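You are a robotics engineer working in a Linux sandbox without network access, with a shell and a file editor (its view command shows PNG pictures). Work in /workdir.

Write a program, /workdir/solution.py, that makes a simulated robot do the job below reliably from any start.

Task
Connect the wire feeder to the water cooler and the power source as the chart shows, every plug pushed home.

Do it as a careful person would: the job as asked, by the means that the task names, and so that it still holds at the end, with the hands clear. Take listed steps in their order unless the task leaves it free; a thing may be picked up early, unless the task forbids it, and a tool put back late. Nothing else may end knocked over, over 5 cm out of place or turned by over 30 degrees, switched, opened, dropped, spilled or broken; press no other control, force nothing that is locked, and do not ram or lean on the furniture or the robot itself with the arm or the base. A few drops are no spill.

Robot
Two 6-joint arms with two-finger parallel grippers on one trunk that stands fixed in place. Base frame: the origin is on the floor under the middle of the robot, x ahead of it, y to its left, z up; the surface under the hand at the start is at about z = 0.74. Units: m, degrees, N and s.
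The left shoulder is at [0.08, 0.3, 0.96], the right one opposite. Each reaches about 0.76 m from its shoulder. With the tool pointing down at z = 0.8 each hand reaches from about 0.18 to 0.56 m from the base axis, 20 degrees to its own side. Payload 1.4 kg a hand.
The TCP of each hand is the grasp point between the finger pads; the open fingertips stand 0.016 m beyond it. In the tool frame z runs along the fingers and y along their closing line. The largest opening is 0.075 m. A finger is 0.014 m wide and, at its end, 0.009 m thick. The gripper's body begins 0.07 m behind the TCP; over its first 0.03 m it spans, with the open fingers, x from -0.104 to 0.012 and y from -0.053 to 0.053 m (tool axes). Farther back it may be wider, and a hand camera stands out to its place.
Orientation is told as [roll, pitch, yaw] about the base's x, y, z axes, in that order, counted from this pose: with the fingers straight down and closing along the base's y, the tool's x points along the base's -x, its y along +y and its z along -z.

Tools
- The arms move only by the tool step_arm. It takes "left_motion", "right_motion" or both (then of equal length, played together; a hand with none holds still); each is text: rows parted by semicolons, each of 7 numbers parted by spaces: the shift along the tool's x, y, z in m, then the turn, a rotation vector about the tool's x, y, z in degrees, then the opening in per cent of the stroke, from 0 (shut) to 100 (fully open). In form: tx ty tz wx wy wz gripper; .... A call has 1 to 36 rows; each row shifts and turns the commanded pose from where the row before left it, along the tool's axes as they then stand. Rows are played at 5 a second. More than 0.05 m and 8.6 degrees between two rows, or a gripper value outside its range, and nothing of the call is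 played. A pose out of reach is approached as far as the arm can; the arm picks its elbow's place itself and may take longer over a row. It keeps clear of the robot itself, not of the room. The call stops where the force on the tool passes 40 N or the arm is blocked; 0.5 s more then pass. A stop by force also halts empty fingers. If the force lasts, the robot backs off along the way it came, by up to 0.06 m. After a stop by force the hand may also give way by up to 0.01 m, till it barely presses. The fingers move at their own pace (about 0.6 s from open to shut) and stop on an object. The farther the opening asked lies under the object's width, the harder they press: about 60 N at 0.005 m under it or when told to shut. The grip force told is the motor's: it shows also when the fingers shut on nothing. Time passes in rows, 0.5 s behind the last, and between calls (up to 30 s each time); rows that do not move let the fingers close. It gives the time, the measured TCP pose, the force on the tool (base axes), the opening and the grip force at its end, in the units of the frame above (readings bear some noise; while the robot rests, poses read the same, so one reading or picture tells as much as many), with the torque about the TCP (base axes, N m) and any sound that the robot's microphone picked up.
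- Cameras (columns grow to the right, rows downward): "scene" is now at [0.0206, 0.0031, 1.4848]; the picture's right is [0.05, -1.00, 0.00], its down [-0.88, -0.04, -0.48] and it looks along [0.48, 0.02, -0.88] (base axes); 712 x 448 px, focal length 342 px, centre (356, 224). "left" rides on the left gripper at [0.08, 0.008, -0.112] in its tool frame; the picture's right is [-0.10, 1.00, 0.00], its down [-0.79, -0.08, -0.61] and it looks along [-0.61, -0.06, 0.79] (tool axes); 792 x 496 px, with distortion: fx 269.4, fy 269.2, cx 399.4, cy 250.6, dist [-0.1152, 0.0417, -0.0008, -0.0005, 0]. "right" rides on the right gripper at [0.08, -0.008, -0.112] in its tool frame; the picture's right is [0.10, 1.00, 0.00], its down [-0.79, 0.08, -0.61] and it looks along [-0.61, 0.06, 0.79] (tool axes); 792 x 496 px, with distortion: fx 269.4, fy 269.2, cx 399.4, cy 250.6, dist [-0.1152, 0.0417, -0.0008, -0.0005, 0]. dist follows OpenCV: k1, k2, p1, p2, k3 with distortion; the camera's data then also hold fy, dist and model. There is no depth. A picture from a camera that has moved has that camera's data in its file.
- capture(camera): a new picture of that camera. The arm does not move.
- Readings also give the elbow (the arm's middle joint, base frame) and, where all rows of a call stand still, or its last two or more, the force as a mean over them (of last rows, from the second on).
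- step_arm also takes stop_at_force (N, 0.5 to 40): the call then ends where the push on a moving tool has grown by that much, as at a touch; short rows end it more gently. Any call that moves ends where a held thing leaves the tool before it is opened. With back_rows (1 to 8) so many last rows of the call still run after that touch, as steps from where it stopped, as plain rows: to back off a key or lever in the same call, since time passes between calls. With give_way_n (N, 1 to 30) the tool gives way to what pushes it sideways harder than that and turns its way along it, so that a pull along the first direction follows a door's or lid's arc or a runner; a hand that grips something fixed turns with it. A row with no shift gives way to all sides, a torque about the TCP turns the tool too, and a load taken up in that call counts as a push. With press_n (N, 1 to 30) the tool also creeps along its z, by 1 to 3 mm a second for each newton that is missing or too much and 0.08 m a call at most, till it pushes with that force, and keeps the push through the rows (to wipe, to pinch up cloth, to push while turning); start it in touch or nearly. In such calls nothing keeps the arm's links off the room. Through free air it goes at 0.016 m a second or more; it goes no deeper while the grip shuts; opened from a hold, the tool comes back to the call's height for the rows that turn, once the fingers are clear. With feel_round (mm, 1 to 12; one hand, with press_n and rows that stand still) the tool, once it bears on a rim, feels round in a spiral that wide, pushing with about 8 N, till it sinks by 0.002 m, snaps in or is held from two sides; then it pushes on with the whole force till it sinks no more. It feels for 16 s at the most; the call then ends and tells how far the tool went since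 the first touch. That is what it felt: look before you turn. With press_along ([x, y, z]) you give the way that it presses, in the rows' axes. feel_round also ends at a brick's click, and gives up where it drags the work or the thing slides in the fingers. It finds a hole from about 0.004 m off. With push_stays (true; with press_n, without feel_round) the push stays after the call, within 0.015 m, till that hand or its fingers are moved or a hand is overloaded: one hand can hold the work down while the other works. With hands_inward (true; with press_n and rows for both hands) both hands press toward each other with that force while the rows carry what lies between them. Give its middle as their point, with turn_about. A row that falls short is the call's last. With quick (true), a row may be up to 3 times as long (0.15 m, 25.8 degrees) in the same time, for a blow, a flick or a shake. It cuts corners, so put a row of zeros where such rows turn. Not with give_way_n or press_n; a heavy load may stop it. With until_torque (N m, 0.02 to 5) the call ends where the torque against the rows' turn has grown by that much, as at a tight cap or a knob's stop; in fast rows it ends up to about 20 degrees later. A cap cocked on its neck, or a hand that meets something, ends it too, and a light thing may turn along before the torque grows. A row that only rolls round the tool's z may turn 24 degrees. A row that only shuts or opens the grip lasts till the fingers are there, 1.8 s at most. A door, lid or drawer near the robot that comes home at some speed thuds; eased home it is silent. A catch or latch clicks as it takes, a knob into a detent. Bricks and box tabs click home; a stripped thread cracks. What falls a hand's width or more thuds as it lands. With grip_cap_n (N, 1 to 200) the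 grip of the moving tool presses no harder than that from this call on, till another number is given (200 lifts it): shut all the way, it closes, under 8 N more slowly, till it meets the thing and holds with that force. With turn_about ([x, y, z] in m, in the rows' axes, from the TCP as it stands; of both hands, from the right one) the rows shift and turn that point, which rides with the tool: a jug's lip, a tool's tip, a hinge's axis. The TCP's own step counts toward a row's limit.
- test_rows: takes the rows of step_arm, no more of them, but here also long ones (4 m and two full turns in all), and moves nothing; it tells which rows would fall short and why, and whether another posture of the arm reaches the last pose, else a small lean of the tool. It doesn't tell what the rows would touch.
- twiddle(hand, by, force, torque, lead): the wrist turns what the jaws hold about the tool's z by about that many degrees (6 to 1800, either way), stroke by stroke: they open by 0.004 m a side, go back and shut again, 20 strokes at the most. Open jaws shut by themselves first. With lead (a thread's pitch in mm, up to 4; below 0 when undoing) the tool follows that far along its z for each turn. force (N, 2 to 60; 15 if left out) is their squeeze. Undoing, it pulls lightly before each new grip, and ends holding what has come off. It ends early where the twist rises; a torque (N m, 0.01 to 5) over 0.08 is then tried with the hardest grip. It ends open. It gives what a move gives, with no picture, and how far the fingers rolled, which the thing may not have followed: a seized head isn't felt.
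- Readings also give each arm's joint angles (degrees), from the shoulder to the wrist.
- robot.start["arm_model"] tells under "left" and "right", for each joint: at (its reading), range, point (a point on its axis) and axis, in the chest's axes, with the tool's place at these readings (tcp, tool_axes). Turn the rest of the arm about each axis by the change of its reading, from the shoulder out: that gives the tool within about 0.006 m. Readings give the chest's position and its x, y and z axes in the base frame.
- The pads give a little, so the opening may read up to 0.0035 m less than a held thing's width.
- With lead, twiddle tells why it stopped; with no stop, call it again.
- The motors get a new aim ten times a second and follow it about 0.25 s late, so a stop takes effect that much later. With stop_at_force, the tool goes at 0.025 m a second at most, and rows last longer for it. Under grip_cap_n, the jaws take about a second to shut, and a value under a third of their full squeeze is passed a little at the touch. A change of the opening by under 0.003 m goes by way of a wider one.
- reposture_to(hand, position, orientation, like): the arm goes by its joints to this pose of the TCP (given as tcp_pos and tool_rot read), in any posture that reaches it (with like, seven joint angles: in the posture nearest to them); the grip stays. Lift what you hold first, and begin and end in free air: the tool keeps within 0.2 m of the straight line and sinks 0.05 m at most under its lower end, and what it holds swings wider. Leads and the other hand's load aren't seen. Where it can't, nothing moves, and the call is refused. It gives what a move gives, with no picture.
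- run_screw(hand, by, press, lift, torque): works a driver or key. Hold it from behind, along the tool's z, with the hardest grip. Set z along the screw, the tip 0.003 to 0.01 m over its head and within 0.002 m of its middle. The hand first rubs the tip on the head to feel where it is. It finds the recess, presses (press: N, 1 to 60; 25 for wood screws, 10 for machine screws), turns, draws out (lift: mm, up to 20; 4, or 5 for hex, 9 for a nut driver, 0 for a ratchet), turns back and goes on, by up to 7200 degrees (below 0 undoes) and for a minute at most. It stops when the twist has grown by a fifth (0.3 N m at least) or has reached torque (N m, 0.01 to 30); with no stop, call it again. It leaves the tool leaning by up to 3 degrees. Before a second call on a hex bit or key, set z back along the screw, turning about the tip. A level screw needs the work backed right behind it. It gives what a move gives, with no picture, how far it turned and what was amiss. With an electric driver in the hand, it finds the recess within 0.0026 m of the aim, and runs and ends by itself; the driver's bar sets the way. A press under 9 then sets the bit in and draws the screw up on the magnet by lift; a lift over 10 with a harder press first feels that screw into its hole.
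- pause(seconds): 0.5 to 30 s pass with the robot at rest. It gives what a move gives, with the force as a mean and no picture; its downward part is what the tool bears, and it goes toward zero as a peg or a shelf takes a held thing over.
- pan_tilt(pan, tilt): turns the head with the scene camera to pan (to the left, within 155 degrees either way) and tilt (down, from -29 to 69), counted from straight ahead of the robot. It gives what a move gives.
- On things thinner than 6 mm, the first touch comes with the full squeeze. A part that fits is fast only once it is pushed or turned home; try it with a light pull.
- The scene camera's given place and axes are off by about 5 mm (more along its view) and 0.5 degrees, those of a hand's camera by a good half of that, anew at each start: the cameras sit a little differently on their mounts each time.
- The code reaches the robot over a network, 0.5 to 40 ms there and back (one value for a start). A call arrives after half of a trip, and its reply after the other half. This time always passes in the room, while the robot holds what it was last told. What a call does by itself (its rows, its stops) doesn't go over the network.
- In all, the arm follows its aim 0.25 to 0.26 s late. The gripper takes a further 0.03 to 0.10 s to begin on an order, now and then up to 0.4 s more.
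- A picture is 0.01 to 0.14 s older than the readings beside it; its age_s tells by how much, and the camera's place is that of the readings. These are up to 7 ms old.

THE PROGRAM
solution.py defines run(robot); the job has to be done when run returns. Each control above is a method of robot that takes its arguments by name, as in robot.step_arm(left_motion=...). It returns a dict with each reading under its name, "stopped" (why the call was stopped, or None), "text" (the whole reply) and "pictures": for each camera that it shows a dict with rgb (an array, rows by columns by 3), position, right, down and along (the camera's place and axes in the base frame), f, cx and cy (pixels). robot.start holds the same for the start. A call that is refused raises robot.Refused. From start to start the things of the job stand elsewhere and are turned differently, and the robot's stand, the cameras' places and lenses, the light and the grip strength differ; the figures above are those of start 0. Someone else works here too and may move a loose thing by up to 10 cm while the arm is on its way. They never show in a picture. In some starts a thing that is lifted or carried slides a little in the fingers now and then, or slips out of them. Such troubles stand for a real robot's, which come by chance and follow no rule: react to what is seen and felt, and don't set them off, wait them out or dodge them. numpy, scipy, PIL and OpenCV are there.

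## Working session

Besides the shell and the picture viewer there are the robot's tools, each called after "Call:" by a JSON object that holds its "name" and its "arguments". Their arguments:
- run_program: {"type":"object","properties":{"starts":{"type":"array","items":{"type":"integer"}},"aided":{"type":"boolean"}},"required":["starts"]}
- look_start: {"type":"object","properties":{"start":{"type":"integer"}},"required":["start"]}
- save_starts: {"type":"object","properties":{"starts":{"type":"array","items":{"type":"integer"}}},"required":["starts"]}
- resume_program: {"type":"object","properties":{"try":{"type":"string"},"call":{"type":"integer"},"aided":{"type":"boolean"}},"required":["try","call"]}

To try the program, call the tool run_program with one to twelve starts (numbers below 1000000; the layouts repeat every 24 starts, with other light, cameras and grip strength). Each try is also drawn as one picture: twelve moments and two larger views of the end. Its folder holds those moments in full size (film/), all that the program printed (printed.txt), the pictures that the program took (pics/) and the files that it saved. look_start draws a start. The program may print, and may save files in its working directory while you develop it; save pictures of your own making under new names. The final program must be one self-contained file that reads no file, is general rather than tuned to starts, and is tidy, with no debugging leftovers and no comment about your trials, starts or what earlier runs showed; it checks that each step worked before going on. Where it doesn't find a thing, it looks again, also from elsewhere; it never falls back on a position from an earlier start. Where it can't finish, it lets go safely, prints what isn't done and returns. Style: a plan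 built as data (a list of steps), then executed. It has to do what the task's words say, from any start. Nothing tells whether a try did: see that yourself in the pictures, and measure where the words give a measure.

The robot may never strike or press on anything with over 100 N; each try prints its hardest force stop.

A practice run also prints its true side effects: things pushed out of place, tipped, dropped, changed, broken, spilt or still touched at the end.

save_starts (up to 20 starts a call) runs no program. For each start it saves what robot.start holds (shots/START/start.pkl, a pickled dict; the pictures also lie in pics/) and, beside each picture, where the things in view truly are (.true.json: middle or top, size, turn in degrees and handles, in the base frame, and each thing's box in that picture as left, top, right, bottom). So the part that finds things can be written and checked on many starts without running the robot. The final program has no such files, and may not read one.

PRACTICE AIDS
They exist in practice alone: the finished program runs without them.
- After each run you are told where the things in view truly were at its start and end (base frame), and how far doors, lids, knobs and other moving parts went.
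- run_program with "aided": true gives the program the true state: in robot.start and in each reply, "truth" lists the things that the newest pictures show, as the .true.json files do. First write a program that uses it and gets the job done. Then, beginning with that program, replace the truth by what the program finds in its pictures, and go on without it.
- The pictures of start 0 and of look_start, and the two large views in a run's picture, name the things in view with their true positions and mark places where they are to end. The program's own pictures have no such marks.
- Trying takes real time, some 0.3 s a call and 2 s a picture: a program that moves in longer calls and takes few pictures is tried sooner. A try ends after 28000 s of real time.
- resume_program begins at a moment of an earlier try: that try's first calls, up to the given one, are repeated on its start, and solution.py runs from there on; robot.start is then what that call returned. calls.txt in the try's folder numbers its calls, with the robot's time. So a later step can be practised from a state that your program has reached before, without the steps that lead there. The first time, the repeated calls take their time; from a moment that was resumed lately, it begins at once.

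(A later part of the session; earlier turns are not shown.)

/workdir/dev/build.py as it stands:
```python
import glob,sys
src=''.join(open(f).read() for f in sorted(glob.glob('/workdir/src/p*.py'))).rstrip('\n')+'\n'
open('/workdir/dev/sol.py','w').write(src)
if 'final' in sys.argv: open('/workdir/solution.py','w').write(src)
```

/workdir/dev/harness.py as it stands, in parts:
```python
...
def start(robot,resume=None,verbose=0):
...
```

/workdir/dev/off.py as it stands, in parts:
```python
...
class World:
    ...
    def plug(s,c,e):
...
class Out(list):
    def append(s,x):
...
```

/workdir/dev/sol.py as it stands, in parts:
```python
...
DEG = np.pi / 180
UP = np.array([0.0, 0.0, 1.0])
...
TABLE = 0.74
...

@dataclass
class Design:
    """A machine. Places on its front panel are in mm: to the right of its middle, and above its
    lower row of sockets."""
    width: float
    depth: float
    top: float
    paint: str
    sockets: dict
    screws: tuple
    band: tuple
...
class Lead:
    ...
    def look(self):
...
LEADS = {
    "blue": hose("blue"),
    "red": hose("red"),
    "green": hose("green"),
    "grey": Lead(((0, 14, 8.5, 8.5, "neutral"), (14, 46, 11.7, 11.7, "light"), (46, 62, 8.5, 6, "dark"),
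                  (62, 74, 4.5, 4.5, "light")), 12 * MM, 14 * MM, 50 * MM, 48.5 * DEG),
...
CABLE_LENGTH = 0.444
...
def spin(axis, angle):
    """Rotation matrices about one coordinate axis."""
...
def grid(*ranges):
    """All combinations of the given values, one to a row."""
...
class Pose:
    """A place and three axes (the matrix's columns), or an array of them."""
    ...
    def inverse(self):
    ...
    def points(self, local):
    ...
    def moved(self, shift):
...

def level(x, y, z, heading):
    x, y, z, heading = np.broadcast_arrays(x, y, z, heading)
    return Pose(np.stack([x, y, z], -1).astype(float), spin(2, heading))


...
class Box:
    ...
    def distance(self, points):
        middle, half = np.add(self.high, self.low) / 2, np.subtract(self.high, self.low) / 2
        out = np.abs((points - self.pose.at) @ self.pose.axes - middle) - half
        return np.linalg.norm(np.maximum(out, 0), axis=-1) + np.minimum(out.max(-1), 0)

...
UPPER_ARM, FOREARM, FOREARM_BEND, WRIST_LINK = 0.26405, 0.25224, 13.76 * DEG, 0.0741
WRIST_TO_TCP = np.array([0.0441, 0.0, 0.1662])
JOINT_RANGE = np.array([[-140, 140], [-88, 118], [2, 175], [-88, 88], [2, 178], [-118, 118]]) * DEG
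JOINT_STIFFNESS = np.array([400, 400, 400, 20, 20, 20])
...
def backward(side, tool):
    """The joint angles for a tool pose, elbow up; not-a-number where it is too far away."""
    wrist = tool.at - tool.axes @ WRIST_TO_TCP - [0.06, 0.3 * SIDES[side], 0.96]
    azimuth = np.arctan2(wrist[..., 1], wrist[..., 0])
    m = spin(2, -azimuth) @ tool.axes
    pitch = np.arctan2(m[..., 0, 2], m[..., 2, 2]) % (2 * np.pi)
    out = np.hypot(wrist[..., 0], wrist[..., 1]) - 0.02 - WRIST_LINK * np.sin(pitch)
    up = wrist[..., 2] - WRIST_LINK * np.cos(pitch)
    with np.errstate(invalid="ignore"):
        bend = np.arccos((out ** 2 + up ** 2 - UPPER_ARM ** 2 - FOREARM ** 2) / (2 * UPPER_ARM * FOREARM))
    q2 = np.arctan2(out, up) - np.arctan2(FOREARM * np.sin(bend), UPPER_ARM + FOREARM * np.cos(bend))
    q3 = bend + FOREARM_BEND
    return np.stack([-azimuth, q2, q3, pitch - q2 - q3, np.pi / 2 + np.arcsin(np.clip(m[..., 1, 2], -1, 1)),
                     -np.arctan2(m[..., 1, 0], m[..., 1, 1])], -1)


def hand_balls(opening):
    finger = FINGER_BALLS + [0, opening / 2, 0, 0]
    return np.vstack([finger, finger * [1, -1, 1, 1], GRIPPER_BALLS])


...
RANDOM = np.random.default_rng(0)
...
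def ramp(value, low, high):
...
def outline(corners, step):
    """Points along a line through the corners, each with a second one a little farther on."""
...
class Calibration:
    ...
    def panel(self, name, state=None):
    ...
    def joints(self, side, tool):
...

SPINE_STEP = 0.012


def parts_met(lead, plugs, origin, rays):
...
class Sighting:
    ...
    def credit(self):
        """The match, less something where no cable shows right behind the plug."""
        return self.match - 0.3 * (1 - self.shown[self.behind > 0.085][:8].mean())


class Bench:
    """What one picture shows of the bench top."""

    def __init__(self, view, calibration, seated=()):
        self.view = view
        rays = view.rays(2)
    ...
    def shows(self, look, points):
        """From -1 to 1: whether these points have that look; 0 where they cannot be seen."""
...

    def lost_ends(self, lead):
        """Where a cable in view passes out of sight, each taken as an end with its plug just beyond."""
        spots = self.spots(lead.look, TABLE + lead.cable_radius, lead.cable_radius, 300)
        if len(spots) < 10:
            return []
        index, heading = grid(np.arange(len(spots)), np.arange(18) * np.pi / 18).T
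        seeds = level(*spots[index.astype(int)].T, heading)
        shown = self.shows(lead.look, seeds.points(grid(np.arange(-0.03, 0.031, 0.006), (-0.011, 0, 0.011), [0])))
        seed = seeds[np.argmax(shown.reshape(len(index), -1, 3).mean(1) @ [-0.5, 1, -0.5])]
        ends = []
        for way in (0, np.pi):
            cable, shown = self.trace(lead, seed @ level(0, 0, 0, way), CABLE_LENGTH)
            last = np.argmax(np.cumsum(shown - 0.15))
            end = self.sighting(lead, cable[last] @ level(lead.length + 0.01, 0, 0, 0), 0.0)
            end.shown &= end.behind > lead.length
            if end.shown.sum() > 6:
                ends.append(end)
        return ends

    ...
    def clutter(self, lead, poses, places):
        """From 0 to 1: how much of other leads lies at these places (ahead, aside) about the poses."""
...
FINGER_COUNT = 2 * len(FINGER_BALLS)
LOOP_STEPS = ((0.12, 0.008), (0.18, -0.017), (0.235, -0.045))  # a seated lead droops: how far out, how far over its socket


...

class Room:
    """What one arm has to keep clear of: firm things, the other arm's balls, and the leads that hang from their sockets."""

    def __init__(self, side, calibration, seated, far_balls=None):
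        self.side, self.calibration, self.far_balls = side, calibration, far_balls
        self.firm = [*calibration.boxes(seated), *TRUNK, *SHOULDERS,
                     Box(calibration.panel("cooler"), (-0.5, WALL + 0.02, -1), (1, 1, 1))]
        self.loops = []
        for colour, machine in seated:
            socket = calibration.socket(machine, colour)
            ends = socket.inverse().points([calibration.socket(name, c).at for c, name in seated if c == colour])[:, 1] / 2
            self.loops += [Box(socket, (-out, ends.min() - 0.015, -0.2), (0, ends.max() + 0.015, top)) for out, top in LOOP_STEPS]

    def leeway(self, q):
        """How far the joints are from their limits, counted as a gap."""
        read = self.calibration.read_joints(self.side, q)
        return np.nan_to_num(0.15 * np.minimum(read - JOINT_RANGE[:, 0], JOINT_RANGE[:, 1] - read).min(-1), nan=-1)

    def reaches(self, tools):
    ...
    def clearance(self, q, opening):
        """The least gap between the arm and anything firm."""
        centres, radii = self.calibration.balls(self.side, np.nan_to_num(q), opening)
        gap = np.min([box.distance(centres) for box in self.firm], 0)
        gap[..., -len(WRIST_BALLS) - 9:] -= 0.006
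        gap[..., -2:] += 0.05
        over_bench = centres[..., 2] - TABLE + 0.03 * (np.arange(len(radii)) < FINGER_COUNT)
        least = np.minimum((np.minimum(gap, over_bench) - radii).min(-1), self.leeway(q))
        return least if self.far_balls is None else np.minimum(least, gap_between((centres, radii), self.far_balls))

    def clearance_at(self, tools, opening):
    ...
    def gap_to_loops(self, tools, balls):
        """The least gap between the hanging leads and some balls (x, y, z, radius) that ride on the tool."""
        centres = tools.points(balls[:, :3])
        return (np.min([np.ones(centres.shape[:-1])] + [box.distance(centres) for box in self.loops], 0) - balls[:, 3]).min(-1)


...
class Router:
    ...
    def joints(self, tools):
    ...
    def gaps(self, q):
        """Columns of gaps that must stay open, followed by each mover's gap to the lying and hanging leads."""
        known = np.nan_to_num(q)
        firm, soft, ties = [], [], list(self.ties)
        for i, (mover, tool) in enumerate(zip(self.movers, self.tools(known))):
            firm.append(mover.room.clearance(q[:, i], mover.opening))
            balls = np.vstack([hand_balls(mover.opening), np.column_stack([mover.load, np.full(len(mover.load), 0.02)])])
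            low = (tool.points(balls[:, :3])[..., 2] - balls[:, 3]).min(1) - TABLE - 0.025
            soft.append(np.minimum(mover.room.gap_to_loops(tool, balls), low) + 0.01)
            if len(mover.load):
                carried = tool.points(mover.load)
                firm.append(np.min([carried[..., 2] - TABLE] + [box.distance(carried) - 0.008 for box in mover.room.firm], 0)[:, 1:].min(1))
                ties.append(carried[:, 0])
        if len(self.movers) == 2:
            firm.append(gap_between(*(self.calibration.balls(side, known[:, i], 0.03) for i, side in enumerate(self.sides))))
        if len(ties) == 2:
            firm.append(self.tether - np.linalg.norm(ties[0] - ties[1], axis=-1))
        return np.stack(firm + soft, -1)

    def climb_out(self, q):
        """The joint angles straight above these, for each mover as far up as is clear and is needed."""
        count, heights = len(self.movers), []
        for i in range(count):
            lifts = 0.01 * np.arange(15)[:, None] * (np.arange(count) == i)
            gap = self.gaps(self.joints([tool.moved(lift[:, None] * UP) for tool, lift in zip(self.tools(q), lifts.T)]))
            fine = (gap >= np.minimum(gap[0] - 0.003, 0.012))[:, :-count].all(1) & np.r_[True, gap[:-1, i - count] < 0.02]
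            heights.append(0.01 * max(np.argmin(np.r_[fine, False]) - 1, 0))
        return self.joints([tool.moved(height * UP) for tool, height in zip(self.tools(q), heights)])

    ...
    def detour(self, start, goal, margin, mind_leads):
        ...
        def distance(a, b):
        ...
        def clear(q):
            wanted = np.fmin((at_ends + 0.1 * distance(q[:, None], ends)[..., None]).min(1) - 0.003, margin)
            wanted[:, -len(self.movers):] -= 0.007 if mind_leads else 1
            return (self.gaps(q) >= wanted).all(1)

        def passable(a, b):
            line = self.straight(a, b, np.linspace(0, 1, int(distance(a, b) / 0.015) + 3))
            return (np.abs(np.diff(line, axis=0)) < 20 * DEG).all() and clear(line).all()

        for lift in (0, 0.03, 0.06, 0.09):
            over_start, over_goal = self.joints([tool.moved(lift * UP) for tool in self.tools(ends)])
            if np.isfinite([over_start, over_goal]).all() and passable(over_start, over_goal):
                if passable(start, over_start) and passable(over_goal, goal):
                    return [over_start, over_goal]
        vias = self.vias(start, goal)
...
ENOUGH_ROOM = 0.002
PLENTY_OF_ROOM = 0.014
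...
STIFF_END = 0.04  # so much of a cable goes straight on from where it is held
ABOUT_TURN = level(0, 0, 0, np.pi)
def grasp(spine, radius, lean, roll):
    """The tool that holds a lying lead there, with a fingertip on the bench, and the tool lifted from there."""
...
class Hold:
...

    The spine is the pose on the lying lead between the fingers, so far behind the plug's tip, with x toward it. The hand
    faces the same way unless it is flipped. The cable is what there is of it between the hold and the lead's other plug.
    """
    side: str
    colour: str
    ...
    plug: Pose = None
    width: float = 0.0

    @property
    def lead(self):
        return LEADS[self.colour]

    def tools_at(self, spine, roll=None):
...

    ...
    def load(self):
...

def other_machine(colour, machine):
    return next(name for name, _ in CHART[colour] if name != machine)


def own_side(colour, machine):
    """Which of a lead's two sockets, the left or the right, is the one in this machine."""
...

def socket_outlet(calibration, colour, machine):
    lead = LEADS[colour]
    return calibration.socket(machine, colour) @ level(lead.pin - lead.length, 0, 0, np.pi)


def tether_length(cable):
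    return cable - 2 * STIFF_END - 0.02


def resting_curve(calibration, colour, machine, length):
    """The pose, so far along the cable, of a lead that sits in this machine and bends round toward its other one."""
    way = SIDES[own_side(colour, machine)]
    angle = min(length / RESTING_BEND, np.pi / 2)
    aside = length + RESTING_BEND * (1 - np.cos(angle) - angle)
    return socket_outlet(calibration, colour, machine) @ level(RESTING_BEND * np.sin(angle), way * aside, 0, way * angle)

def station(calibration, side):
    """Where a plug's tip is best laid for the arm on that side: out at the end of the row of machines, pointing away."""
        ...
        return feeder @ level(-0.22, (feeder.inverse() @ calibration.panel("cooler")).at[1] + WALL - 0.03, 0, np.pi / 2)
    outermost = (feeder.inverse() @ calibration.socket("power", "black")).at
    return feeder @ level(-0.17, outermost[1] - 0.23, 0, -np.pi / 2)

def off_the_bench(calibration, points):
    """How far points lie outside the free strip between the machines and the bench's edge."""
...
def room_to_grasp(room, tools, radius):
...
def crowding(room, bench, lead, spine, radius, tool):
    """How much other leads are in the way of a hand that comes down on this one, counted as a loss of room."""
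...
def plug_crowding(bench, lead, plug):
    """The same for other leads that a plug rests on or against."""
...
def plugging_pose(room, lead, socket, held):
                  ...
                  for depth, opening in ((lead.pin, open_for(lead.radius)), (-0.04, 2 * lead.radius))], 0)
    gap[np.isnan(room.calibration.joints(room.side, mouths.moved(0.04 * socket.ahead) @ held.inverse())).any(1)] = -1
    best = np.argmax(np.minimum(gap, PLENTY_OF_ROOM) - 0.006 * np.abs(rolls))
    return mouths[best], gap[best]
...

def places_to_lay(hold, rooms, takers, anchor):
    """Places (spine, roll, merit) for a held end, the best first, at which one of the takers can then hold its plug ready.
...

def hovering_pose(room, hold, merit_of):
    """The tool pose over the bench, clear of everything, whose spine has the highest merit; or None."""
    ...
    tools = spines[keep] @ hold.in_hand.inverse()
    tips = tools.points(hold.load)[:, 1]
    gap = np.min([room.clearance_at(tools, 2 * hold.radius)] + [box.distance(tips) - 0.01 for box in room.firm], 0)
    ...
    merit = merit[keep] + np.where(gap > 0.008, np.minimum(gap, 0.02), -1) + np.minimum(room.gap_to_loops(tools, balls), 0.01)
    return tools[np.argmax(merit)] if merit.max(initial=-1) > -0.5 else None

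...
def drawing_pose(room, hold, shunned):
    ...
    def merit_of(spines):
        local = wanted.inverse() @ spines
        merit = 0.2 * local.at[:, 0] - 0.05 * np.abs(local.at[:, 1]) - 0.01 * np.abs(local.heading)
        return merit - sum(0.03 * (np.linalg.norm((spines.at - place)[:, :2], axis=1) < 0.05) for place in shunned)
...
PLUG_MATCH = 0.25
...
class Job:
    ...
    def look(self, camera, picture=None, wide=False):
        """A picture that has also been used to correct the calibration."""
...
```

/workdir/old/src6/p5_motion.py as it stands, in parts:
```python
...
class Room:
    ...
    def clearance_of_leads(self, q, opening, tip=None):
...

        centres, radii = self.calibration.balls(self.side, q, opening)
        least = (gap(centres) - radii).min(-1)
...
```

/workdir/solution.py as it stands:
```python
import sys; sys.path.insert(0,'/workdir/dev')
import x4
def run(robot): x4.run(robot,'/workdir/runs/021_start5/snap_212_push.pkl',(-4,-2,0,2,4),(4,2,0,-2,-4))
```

View /workdir/dev/g.png

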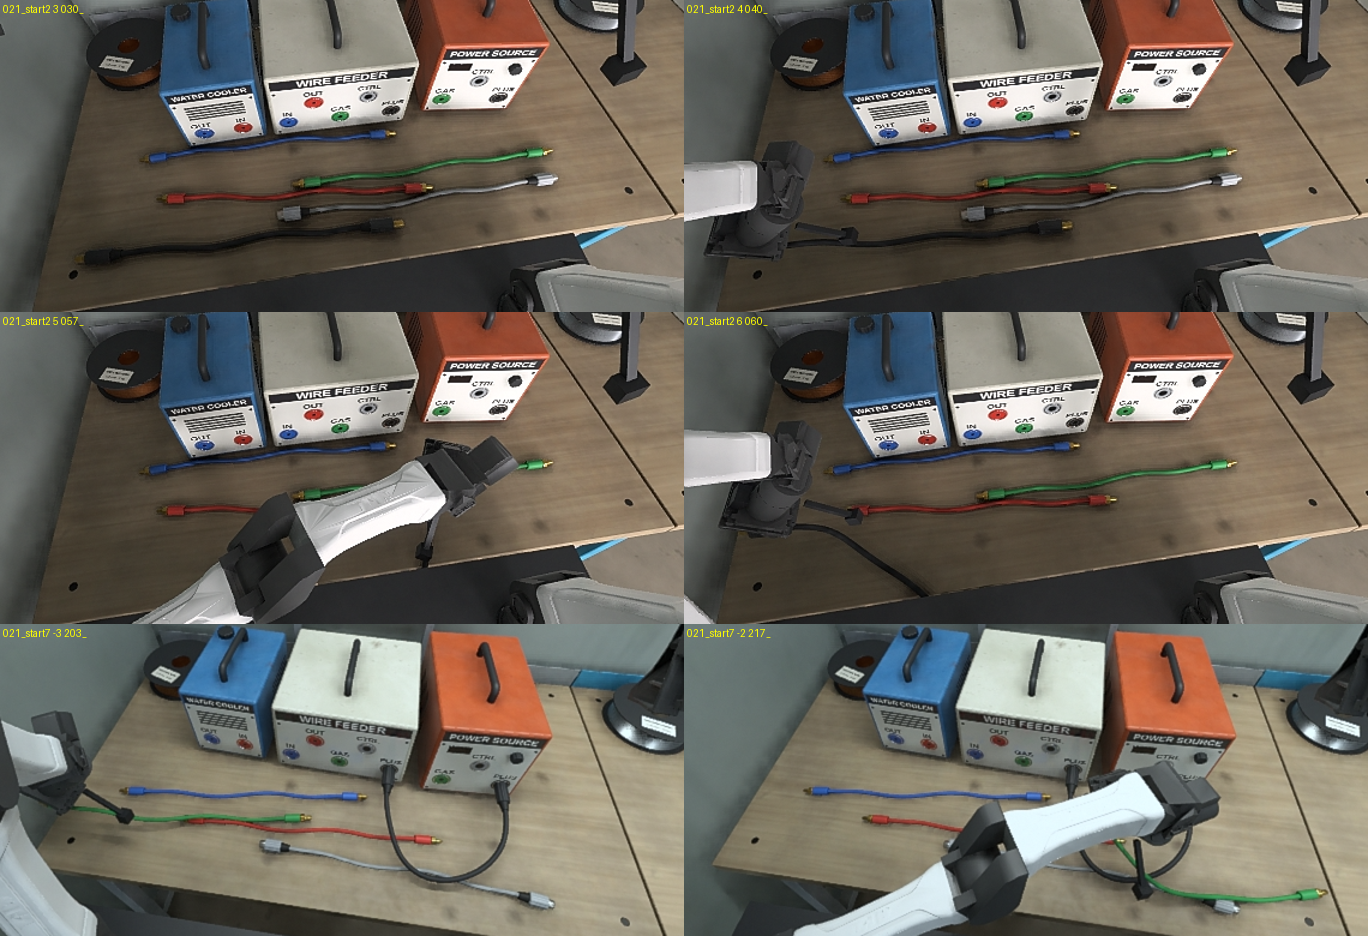

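```bash
cd /workdir; python3 - <<'E'
import re
def sub(f,a,b,n=1):
    s=open('src/'+f).read(); assert s.count(a)>=1,(f,a); assert n!=1 or s.count(a)==1,(f,a,s.count(a)); open('src/'+f,'w').write(s.replace(a,b))
import glob,os
F={os.path.basename(f)[:2]:os.path.basename(f) for f in glob.glob('src/p*.py')}
# --- no NaN
sub(F['p1'],"[-88, 118], [2, 175]","[-88, 118], [21, 175]")
sub(F['p1'],'''    """The joint angles for a tool pose, elbow up; not-a-number where it is too far away."""''','''    """The joint angles for a tool pose, elbow up. Where it is too far away, the elbow is stretched beyond its range."""''')
sub(F['p1'],'''    with np.errstate(invalid="ignore"):
        bend = np.arccos((out ** 2 + up ** 2 - UPPER_ARM ** 2 - FOREARM ** 2) / (2 * UPPER_ARM * FOREARM))
''','''    bend = np.arccos(np.clip((out ** 2 + up ** 2 - UPPER_ARM ** 2 - FOREARM ** 2) / (2 * UPPER_ARM * FOREARM), -1, 1))
''')
sub(F['p1'],'''def hand_balls(opening):''','''def overstretched(q):
    return q[..., 2] < FOREARM_BEND + 1e-6


def hand_balls(opening):''')
sub(F['p1'],'''def level(x, y, z, heading):''','''def distances(points, others):
    """From each point to each of the others."""
    squares = np.square(points).sum(-1)[..., None] + np.square(others).sum(-1) - 2 * points @ others.T
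    return np.sqrt(squares.clip(0))


def level(x, y, z, heading):''')
p=F['p5']
sub(p,'''LOOP_STEPS = ((0.12, 0.008), (0.18, -0.017), (0.235, -0.045))  # a seated lead droops: how far out, how far over its socket
''','')
sub(p,'''class Room:''','''def socket_outlet(calibration, colour, machine):
    """Where the cable leaves a plug that sits in this socket."""
    lead = LEADS[colour]
    return calibration.socket(machine, colour) @ level(lead.pin - lead.length, 0, 0, np.pi)


def hanging_loop(first, last):
    """Points along the drooping cable between two outlets."""
    t = np.linspace(0, 1, 24)[:, None]
    arm = 0.75 * (CABLE_LENGTH - 0.7 * np.linalg.norm(first.at - last.at))
    bulge = 3 * t * (1 - t) * arm * ((1 - t) * first.ahead + t * last.ahead)
    return first.at + t * t * (3 - 2 * t) * (last.at - first.at) + bulge - 0.05 * (4 * t * (1 - t)) ** 1.5 * UP


class Room:''')
sub(p,'''        self.loops = []
        for colour, machine in seated:
            socket = calibration.socket(machine, colour)
            ends = socket.inverse().points([calibration.socket(name, c).at for c, name in seated if c == colour])[:, 1] / 2
            self.loops += [Box(socket, (-out, ends.min() - 0.015, -0.2), (0, ends.max() + 0.015, top)) for out, top in LOOP_STEPS]
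''','''        outlets = [[socket_outlet(calibration, *end) for end in seated if end[0] == colour] for colour in LEADS]
        self.loops = np.vstack([-UP] + [hanging_loop(ends[0], ends[-1]) for ends in outlets if ends])
''')
sub(p,'''        return np.nan_to_num(0.15 * np.minimum(read - JOINT_RANGE[:, 0], JOINT_RANGE[:, 1] - read).min(-1), nan=-1)''','''        return 0.15 * np.minimum(read - JOINT_RANGE[:, 0], JOINT_RANGE[:, 1] - read).min(-1) - overstretched(q)''')
sub(p,"self.calibration.balls(self.side, np.nan_to_num(q), opening)","self.calibration.balls(self.side, q, opening)")
sub(p,'''        centres = tools.points(balls[:, :3])
        return (np.min([np.ones(centres.shape[:-1])] + [box.distance(centres) for box in self.loops], 0) - balls[:, 3]).min(-1)''','''        return (distances(tools.points(balls[:, :3]), self.loops).min(-1) - balls[:, 3]).min(-1) - 0.012''')
sub(p,'''        known = np.nan_to_num(q)
''','')
sub(p,"self.tools(known)","self.tools(q)")
sub(p,"known[:, i]","q[:, i]")
sub(p,"np.fmin(","np.minimum(")
sub(p,'''            if np.isfinite([over_start, over_goal]).all() and passable(over_start, over_goal):
                if passable(start, over_start) and passable(over_goal, goal):
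                    return [over_start, over_goal]''','''            if passable(over_start, over_goal) and passable(start, over_start) and passable(over_goal, goal):
                return [over_start, over_goal]''')
p=F['p6']
sub(p,'''def socket_outlet(calibration, colour, machine):
    lead = LEADS[colour]
    return calibration.socket(machine, colour) @ level(lead.pin - lead.length, 0, 0, np.pi)


''','')
sub(p,'''    outermost = (feeder.inverse() @ calibration.socket("power", "black")).at
    return feeder @ level(-0.17, outermost[1] - 0.23, 0, -np.pi / 2)''','''    return feeder @ level(-0.19, -0.5, 0, -np.pi / 2)''')
sub(p,"    gap[np.isnan(room.calibration.joints(room.side, mouths.moved(0.04 * socket.ahead) @ held.inverse())).any(1)] = -1","    gap[overstretched(room.calibration.joints(room.side, mouths.moved(0.04 * socket.ahead) @ held.inverse()))] = -1")
sub(p,"np.argmax(np.minimum(gap, PLENTY_OF_ROOM) - 0.006 * np.abs(rolls))","np.argmax(np.minimum(gap, 0.008) - 0.005 * np.abs(rolls))")
sub(p,"merit = 0.2 * local.at[:, 0] - 0.05","merit = -0.2 * np.abs(local.at[:, 0] - 0.02) - 0.05")
s=open('src/'+p).read()
a=s.index('def places_to_lay'); b=s.index('def hovering_pose')
s=s[:a]+'''def room_to_hover(room, hold, tools):
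    """What there is of room for a hand that holds an end over the bench, as a merit."""
    tips = tools.points(hold.load)[:, 1]
    gap = np.min([room.clearance_at(tools, 2 * hold.radius)] + [box.distance(tips) - 0.01 for box in room.firm], 0)
    balls = np.vstack([hand_balls(2 * hold.radius), np.column_stack([hold.load, [0.01, 0.01]])])
    return np.where(gap > 0.008, np.minimum(gap, 0.02), -1) + np.minimum(room.gap_to_loops(tools, balls), 0.01)


def room_to_lay(room, hold, spines, roll):
    """What there is of room on the bench for the hand and the end that it lays down, as a merit."""
    tools = hold.tools_at(spines, roll)
    gap = room_to_grasp(room, tools, hold.radius)
    tips = spines @ level(min(hold.behind, 0.2), 0, 0, 0)
    return (np.where(gap > ENOUGH_ROOM, gap / 2, -1) - crowding(room, hold.sighting.bench, hold.lead, spines, hold.radius, tools[0]) / 2
            - (0.02 - np.min([box.distance(tips.at) for box in room.firm], 0)).clip(0) - plug_crowding(hold.sighting.bench, hold.lead, tips))


def trailing_pose(hold, partner, spines, dip):
    """The partner's tool, with its plug dipped, when the cable runs straight to it from an end that is laid down.

    A bent cable would spring straight when that end is let go, and might throw it off the bench.
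    """
    cable = hold.cable + partner.cable - CABLE_LENGTH
    outlet = hold.outlet(spines) @ level(cable - 0.026 - 0.03 * dip, 0, 0.065, 0) @ Pose(np.zeros(3), spin(1, dip)) @ ABOUT_TURN
    return outlet @ partner.outlet(partner.in_hand).inverse()


def place_to_regrasp(hold, rooms, takers, anchor, partner):
    """Where to lay a held end so that one of the takers can then hold its plug ready.

    That is near its station or, if the lead's other plug sits in its socket (the anchor), near its resting curve.
    """
    lead, room, bench = hold.lead, rooms[hold.side], hold.sighting.bench
    calibration = room.calibration
    wanted = station(calibration, own_side(hold.colour, hold.machine)) @ level(-hold.behind, 0, 0, 0)
    if anchor:
        wanted = resting_curve(calibration, hold.colour, other_machine(hold.colour, hold.machine), hold.cable - 0.02)
    swings, dips = (np.arange(-30, 31, 5), (0, 15, 30)) if partner else (np.arange(-60, 61, 10), [0])
    dx, dy, swing, roll, dip = (grid(np.arange(-0.3, 0.061, 0.02), np.arange(-0.16, 0.161, 0.02), swings, (-20, 0, 20), dips)
                                * [1, 1, DEG, DEG, DEG]).T
    spines = wanted @ level(dx, dy, TABLE + hold.radius - wanted.at[2], swing)
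    plugs = spines @ level(min(hold.behind, 0.2), 0, 0, 0)
    merit = (-(0.01 if partner else 0.06) * np.abs(dx) - 0.04 * np.abs(dy) - 0.012 * (np.abs(swing) + np.abs(roll) + dip)
             - 0.4 * (off_the_bench(calibration, plugs.at) + off_the_bench(calibration, spines.at))
             - 0.3 * (0.03 - np.linalg.norm(spines.at - hold.spine.at, axis=1)).clip(0)
             - ~room.reaches(hold.tools_at(spines, roll)[0]))
    if anchor:
        ties = [outlet.points([(STIFF_END, 0, 0)])[..., 0, :] for outlet in (hold.outlet(spines), anchor)]
        merit -= np.linalg.norm(ties[0] - ties[1], axis=-1) > tether_length(hold.cable)
    if partner:
        merit -= ~rooms[partner.side].reaches(trailing_pose(hold, partner, spines, dip))
    keep = np.argsort(0.01 * RANDOM.uniform(size=len(merit)) - merit)[:1200]
    spines, plugs, roll, dip = spines[keep], plugs[keep], roll[keep], dip[keep]
    grips = plugs @ level(-lead.hold_at, 0, 0, 0)
    tools = grasp(grips, lead.radius, lead.lean, 0.0)
    merit = (merit[keep] + room_to_lay(room, hold, spines, roll) - crowding(room, bench, lead, grips, lead.radius, tools[0])
             + np.max([room_to_grasp(rooms[side], tools, lead.radius).clip(-0.03) for side in takers], 0)
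             - 0.02 * bench.clutter(lead, plugs, grid(np.arange(-0.16, 0.01, 0.02), np.arange(-0.03, 0.031, 0.006))))
    trailing = {partner.side: trailing_pose(hold, partner, spines, dip)} if partner else {}
    for side, tools in trailing.items():
        merit += room_to_hover(rooms[side], partner, tools) - 0.03
    best = np.argmax(merit)
    return Place(spines[best], roll[best], merit[best], {side: tools[best] for side, tools in trailing.items()})


def place_aside(hold, room):
    """Where to lay a held end so that its lead lies in the open, off the other leads. It swings round a point on its cable."""
    sighting, calibration = hold.sighting, room.calibration
    first = min(np.searchsorted(sighting.behind, hold.behind + 0.28), len(sighting.behind) - 1)
    pivot = sighting.spine.at[first]
    chord = (hold.spine.at - pivot)[:2]
    pull, swing, roll = (grid(np.arange(0, 0.21, 0.02), np.arange(-40, 41, 2), (-20, 0, 20)) * [1, DEG, DEG]).T
    reach = np.linalg.norm(chord) + pull
    spines = level(*pivot[:2], TABLE + hold.radius, np.arctan2(chord[1], chord[0]) + swing) @ level(reach, 0, 0, 0)
    tips = spines @ level(hold.behind, 0, 0, 0)
    swung = pivot + np.linspace(0, 1, 60)[:, None] * (tips.at - pivot)[:, None]
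    left_lying = sighting.behind[first:] < CABLE_LENGTH + 2 * hold.lead.length - pull[:, None]
    lane = (calibration.panel("feeder").inverse() @ tips).at[:, 0]
    merit = (room_to_lay(room, hold, spines, roll) - 0.012 * np.abs(roll) - 0.01 * np.abs(swing) - 0.03 * pull
             - 0.03 * np.abs(lane + 0.17) - 0.4 * off_the_bench(calibration, tips.at)
             - 0.5 * (0.04 - np.linalg.norm(spines.at - hold.spine.at, axis=1)).clip(0))
    for course, weight in hold.shunned:
        still = np.where(left_lying, distances(sighting.spine.at[first:, :2], course[:, :2]).min(1), 1).min(1)
        merit -= weight * ramp(np.minimum(distances(swung[..., :2], course[:, :2]).min((1, 2)), still), 0.025, 0.003) ** 2
    best = np.argmax(merit)
    return Place(spines[best], roll[best], merit[best])


'''+s[b:]
a=s.index('    tips = tools.points(hold.load)[:, 1]',s.index('def hovering_pose')); b=s.index('    return tools[np.argmax(merit)] if')
s=s[:a]+'    merit = merit[keep] + room_to_hover(room, hold, tools)\n'+s[b:]
s=s.replace('''    width: float = 0.0

''','''    width: float = 0.0
    shunned: list = None

''').replace('''    faces the same way unless it is flipped. The cable is what there is of it between the hold and the lead's other plug.
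''','''    faces the same way unless it is flipped. The cable is what there is of it between the hold and the lead's other plug.
    An end that is only to be laid aside is for no machine, and has the courses of other leads to shun, with their weights.
''').replace('''def other_machine(''','''@dataclass
class Place:
    """Where an end is laid down, and where the other hand goes meanwhile if it has the other end."""
    spine: Pose
    roll: float
    merit: float
    trailing: dict = field(default_factory=dict)


def other_machine(''')
open('src/'+p,'w').write(s)

p=F['p4']
sub(p,'''        return self.match - 0.3 * (1 - self.shown[self.behind > 0.085][:8].mean())
''','''        return self.match - 0.3 * (1 - self.shown[self.behind > 0.085][:8].mean())

    @property
    def course(self):
        """Points close together from the plug's tip to where the cable no longer shows."""
        corners = np.vstack([self.plug.at, self.spine.at[:np.argmax(np.cumsum(self.shown - 0.4)) + 1]])
        return outline(corners, 0.003)[:, 0]
''')
sub(p,'''    def lost_ends(self, lead):''','''    def ends(self, lead):
        """The sightings of this lead's plugs, the most credible first."""
        ends = [self.sighting(lead, plug, match) for plug, match in self.plugs(lead) if match > PLUG_MATCH]
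        return sorted((end for end in ends if end.credit > PLUG_MATCH - 0.1), key=lambda end: -end.credit)

    def lies_on(self, upper, upper_course, lower, lower_course):
        """Whether one lead lies across another."""
        crossing = upper_course[distances(upper_course[:, :2], lower_course[:, :2]).min(1) < 0.004]
        return len(crossing) > 0 and (self.shows(upper.look, crossing) - self.shows(lower.look, crossing)).mean() > 0

    def lost_ends(self, lead):''')
sub(p,"SPINE_STEP = 0.012\n","SPINE_STEP = 0.012\nPLUG_MATCH = 0.25\n")
E
cat > dev/rid.py <<'E'
import sys,pickle; sys.path.insert(0,'/workdir/dev')
from sol import *
for n in map(int,sys.argv[1:]):
    class R: pass
    r=R(); r.start=pickle.load(open(f'/workdir/shots/{n}/start.pkl','rb')); job=Job(r); b=Bench(job.look('scene',r.start['pictures']['scene']),job.calibration)
    C={}
    for c,l in LEADS.items():
        e=b.ends(l)[:2]
        if e: C[c]=np.vstack([x.course for x in e])
    out=[]
    for u in C:
        for l in C:
            if u!=l and b.lies_on(LEADS[u],C[u],LEADS[l],C[l]):
                x=C[u][distances(C[u][:,:2],C[l][:,:2]).min(1)<0.004]; out.append(f'{u}>{l}({(b.shows(LEADS[u].look,x)-b.shows(LEADS[l].look,x)).mean():.1f})')
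    print(n,len(C),*out,flush=True)
E
python3 dev/build.py; (OMP_NUM_THREADS=1 timeout 500 python3 dev/rid.py $(seq 0 11) > /tmp/a.txt & OMP_NUM_THREADS=1 timeout 500 python3 dev/rid.py $(seq 12 23) > /tmp/b.txt; wait); cat /tmp/a.txt /tmp/b.txt
```

```text
0 4
1 5
2 5
3 5 blue>red(1.8) red>grey(2.0) green>blue(2.0) green>red(2.0)
4 5 blue>green(2.0)
5 5 blue>green(2.0)
6 5 grey>blue(1.1) grey>red(1.9) grey>green(1.9)
7 5
8 5 green>red(2.0) green>grey(2.0) grey>red(0.9)
9 5
10 5 blue>green(2.0) red>grey(2.0) red>black(2.0)
11 5 red>green(1.9)
12 5 blue>green(2.0) black>grey(2.0)
13 4
14 5
15 5 blue>red(2.0)
16 5 red>grey(2.0)
17 5
18 5
19 5
20 5
21 5 green>blue(2.0)
22 5 red>green(1.1) grey>red(2.0) black>blue(1.1) black>red(2.0) black>green(2.0) black>grey(2.0)
23 5
```

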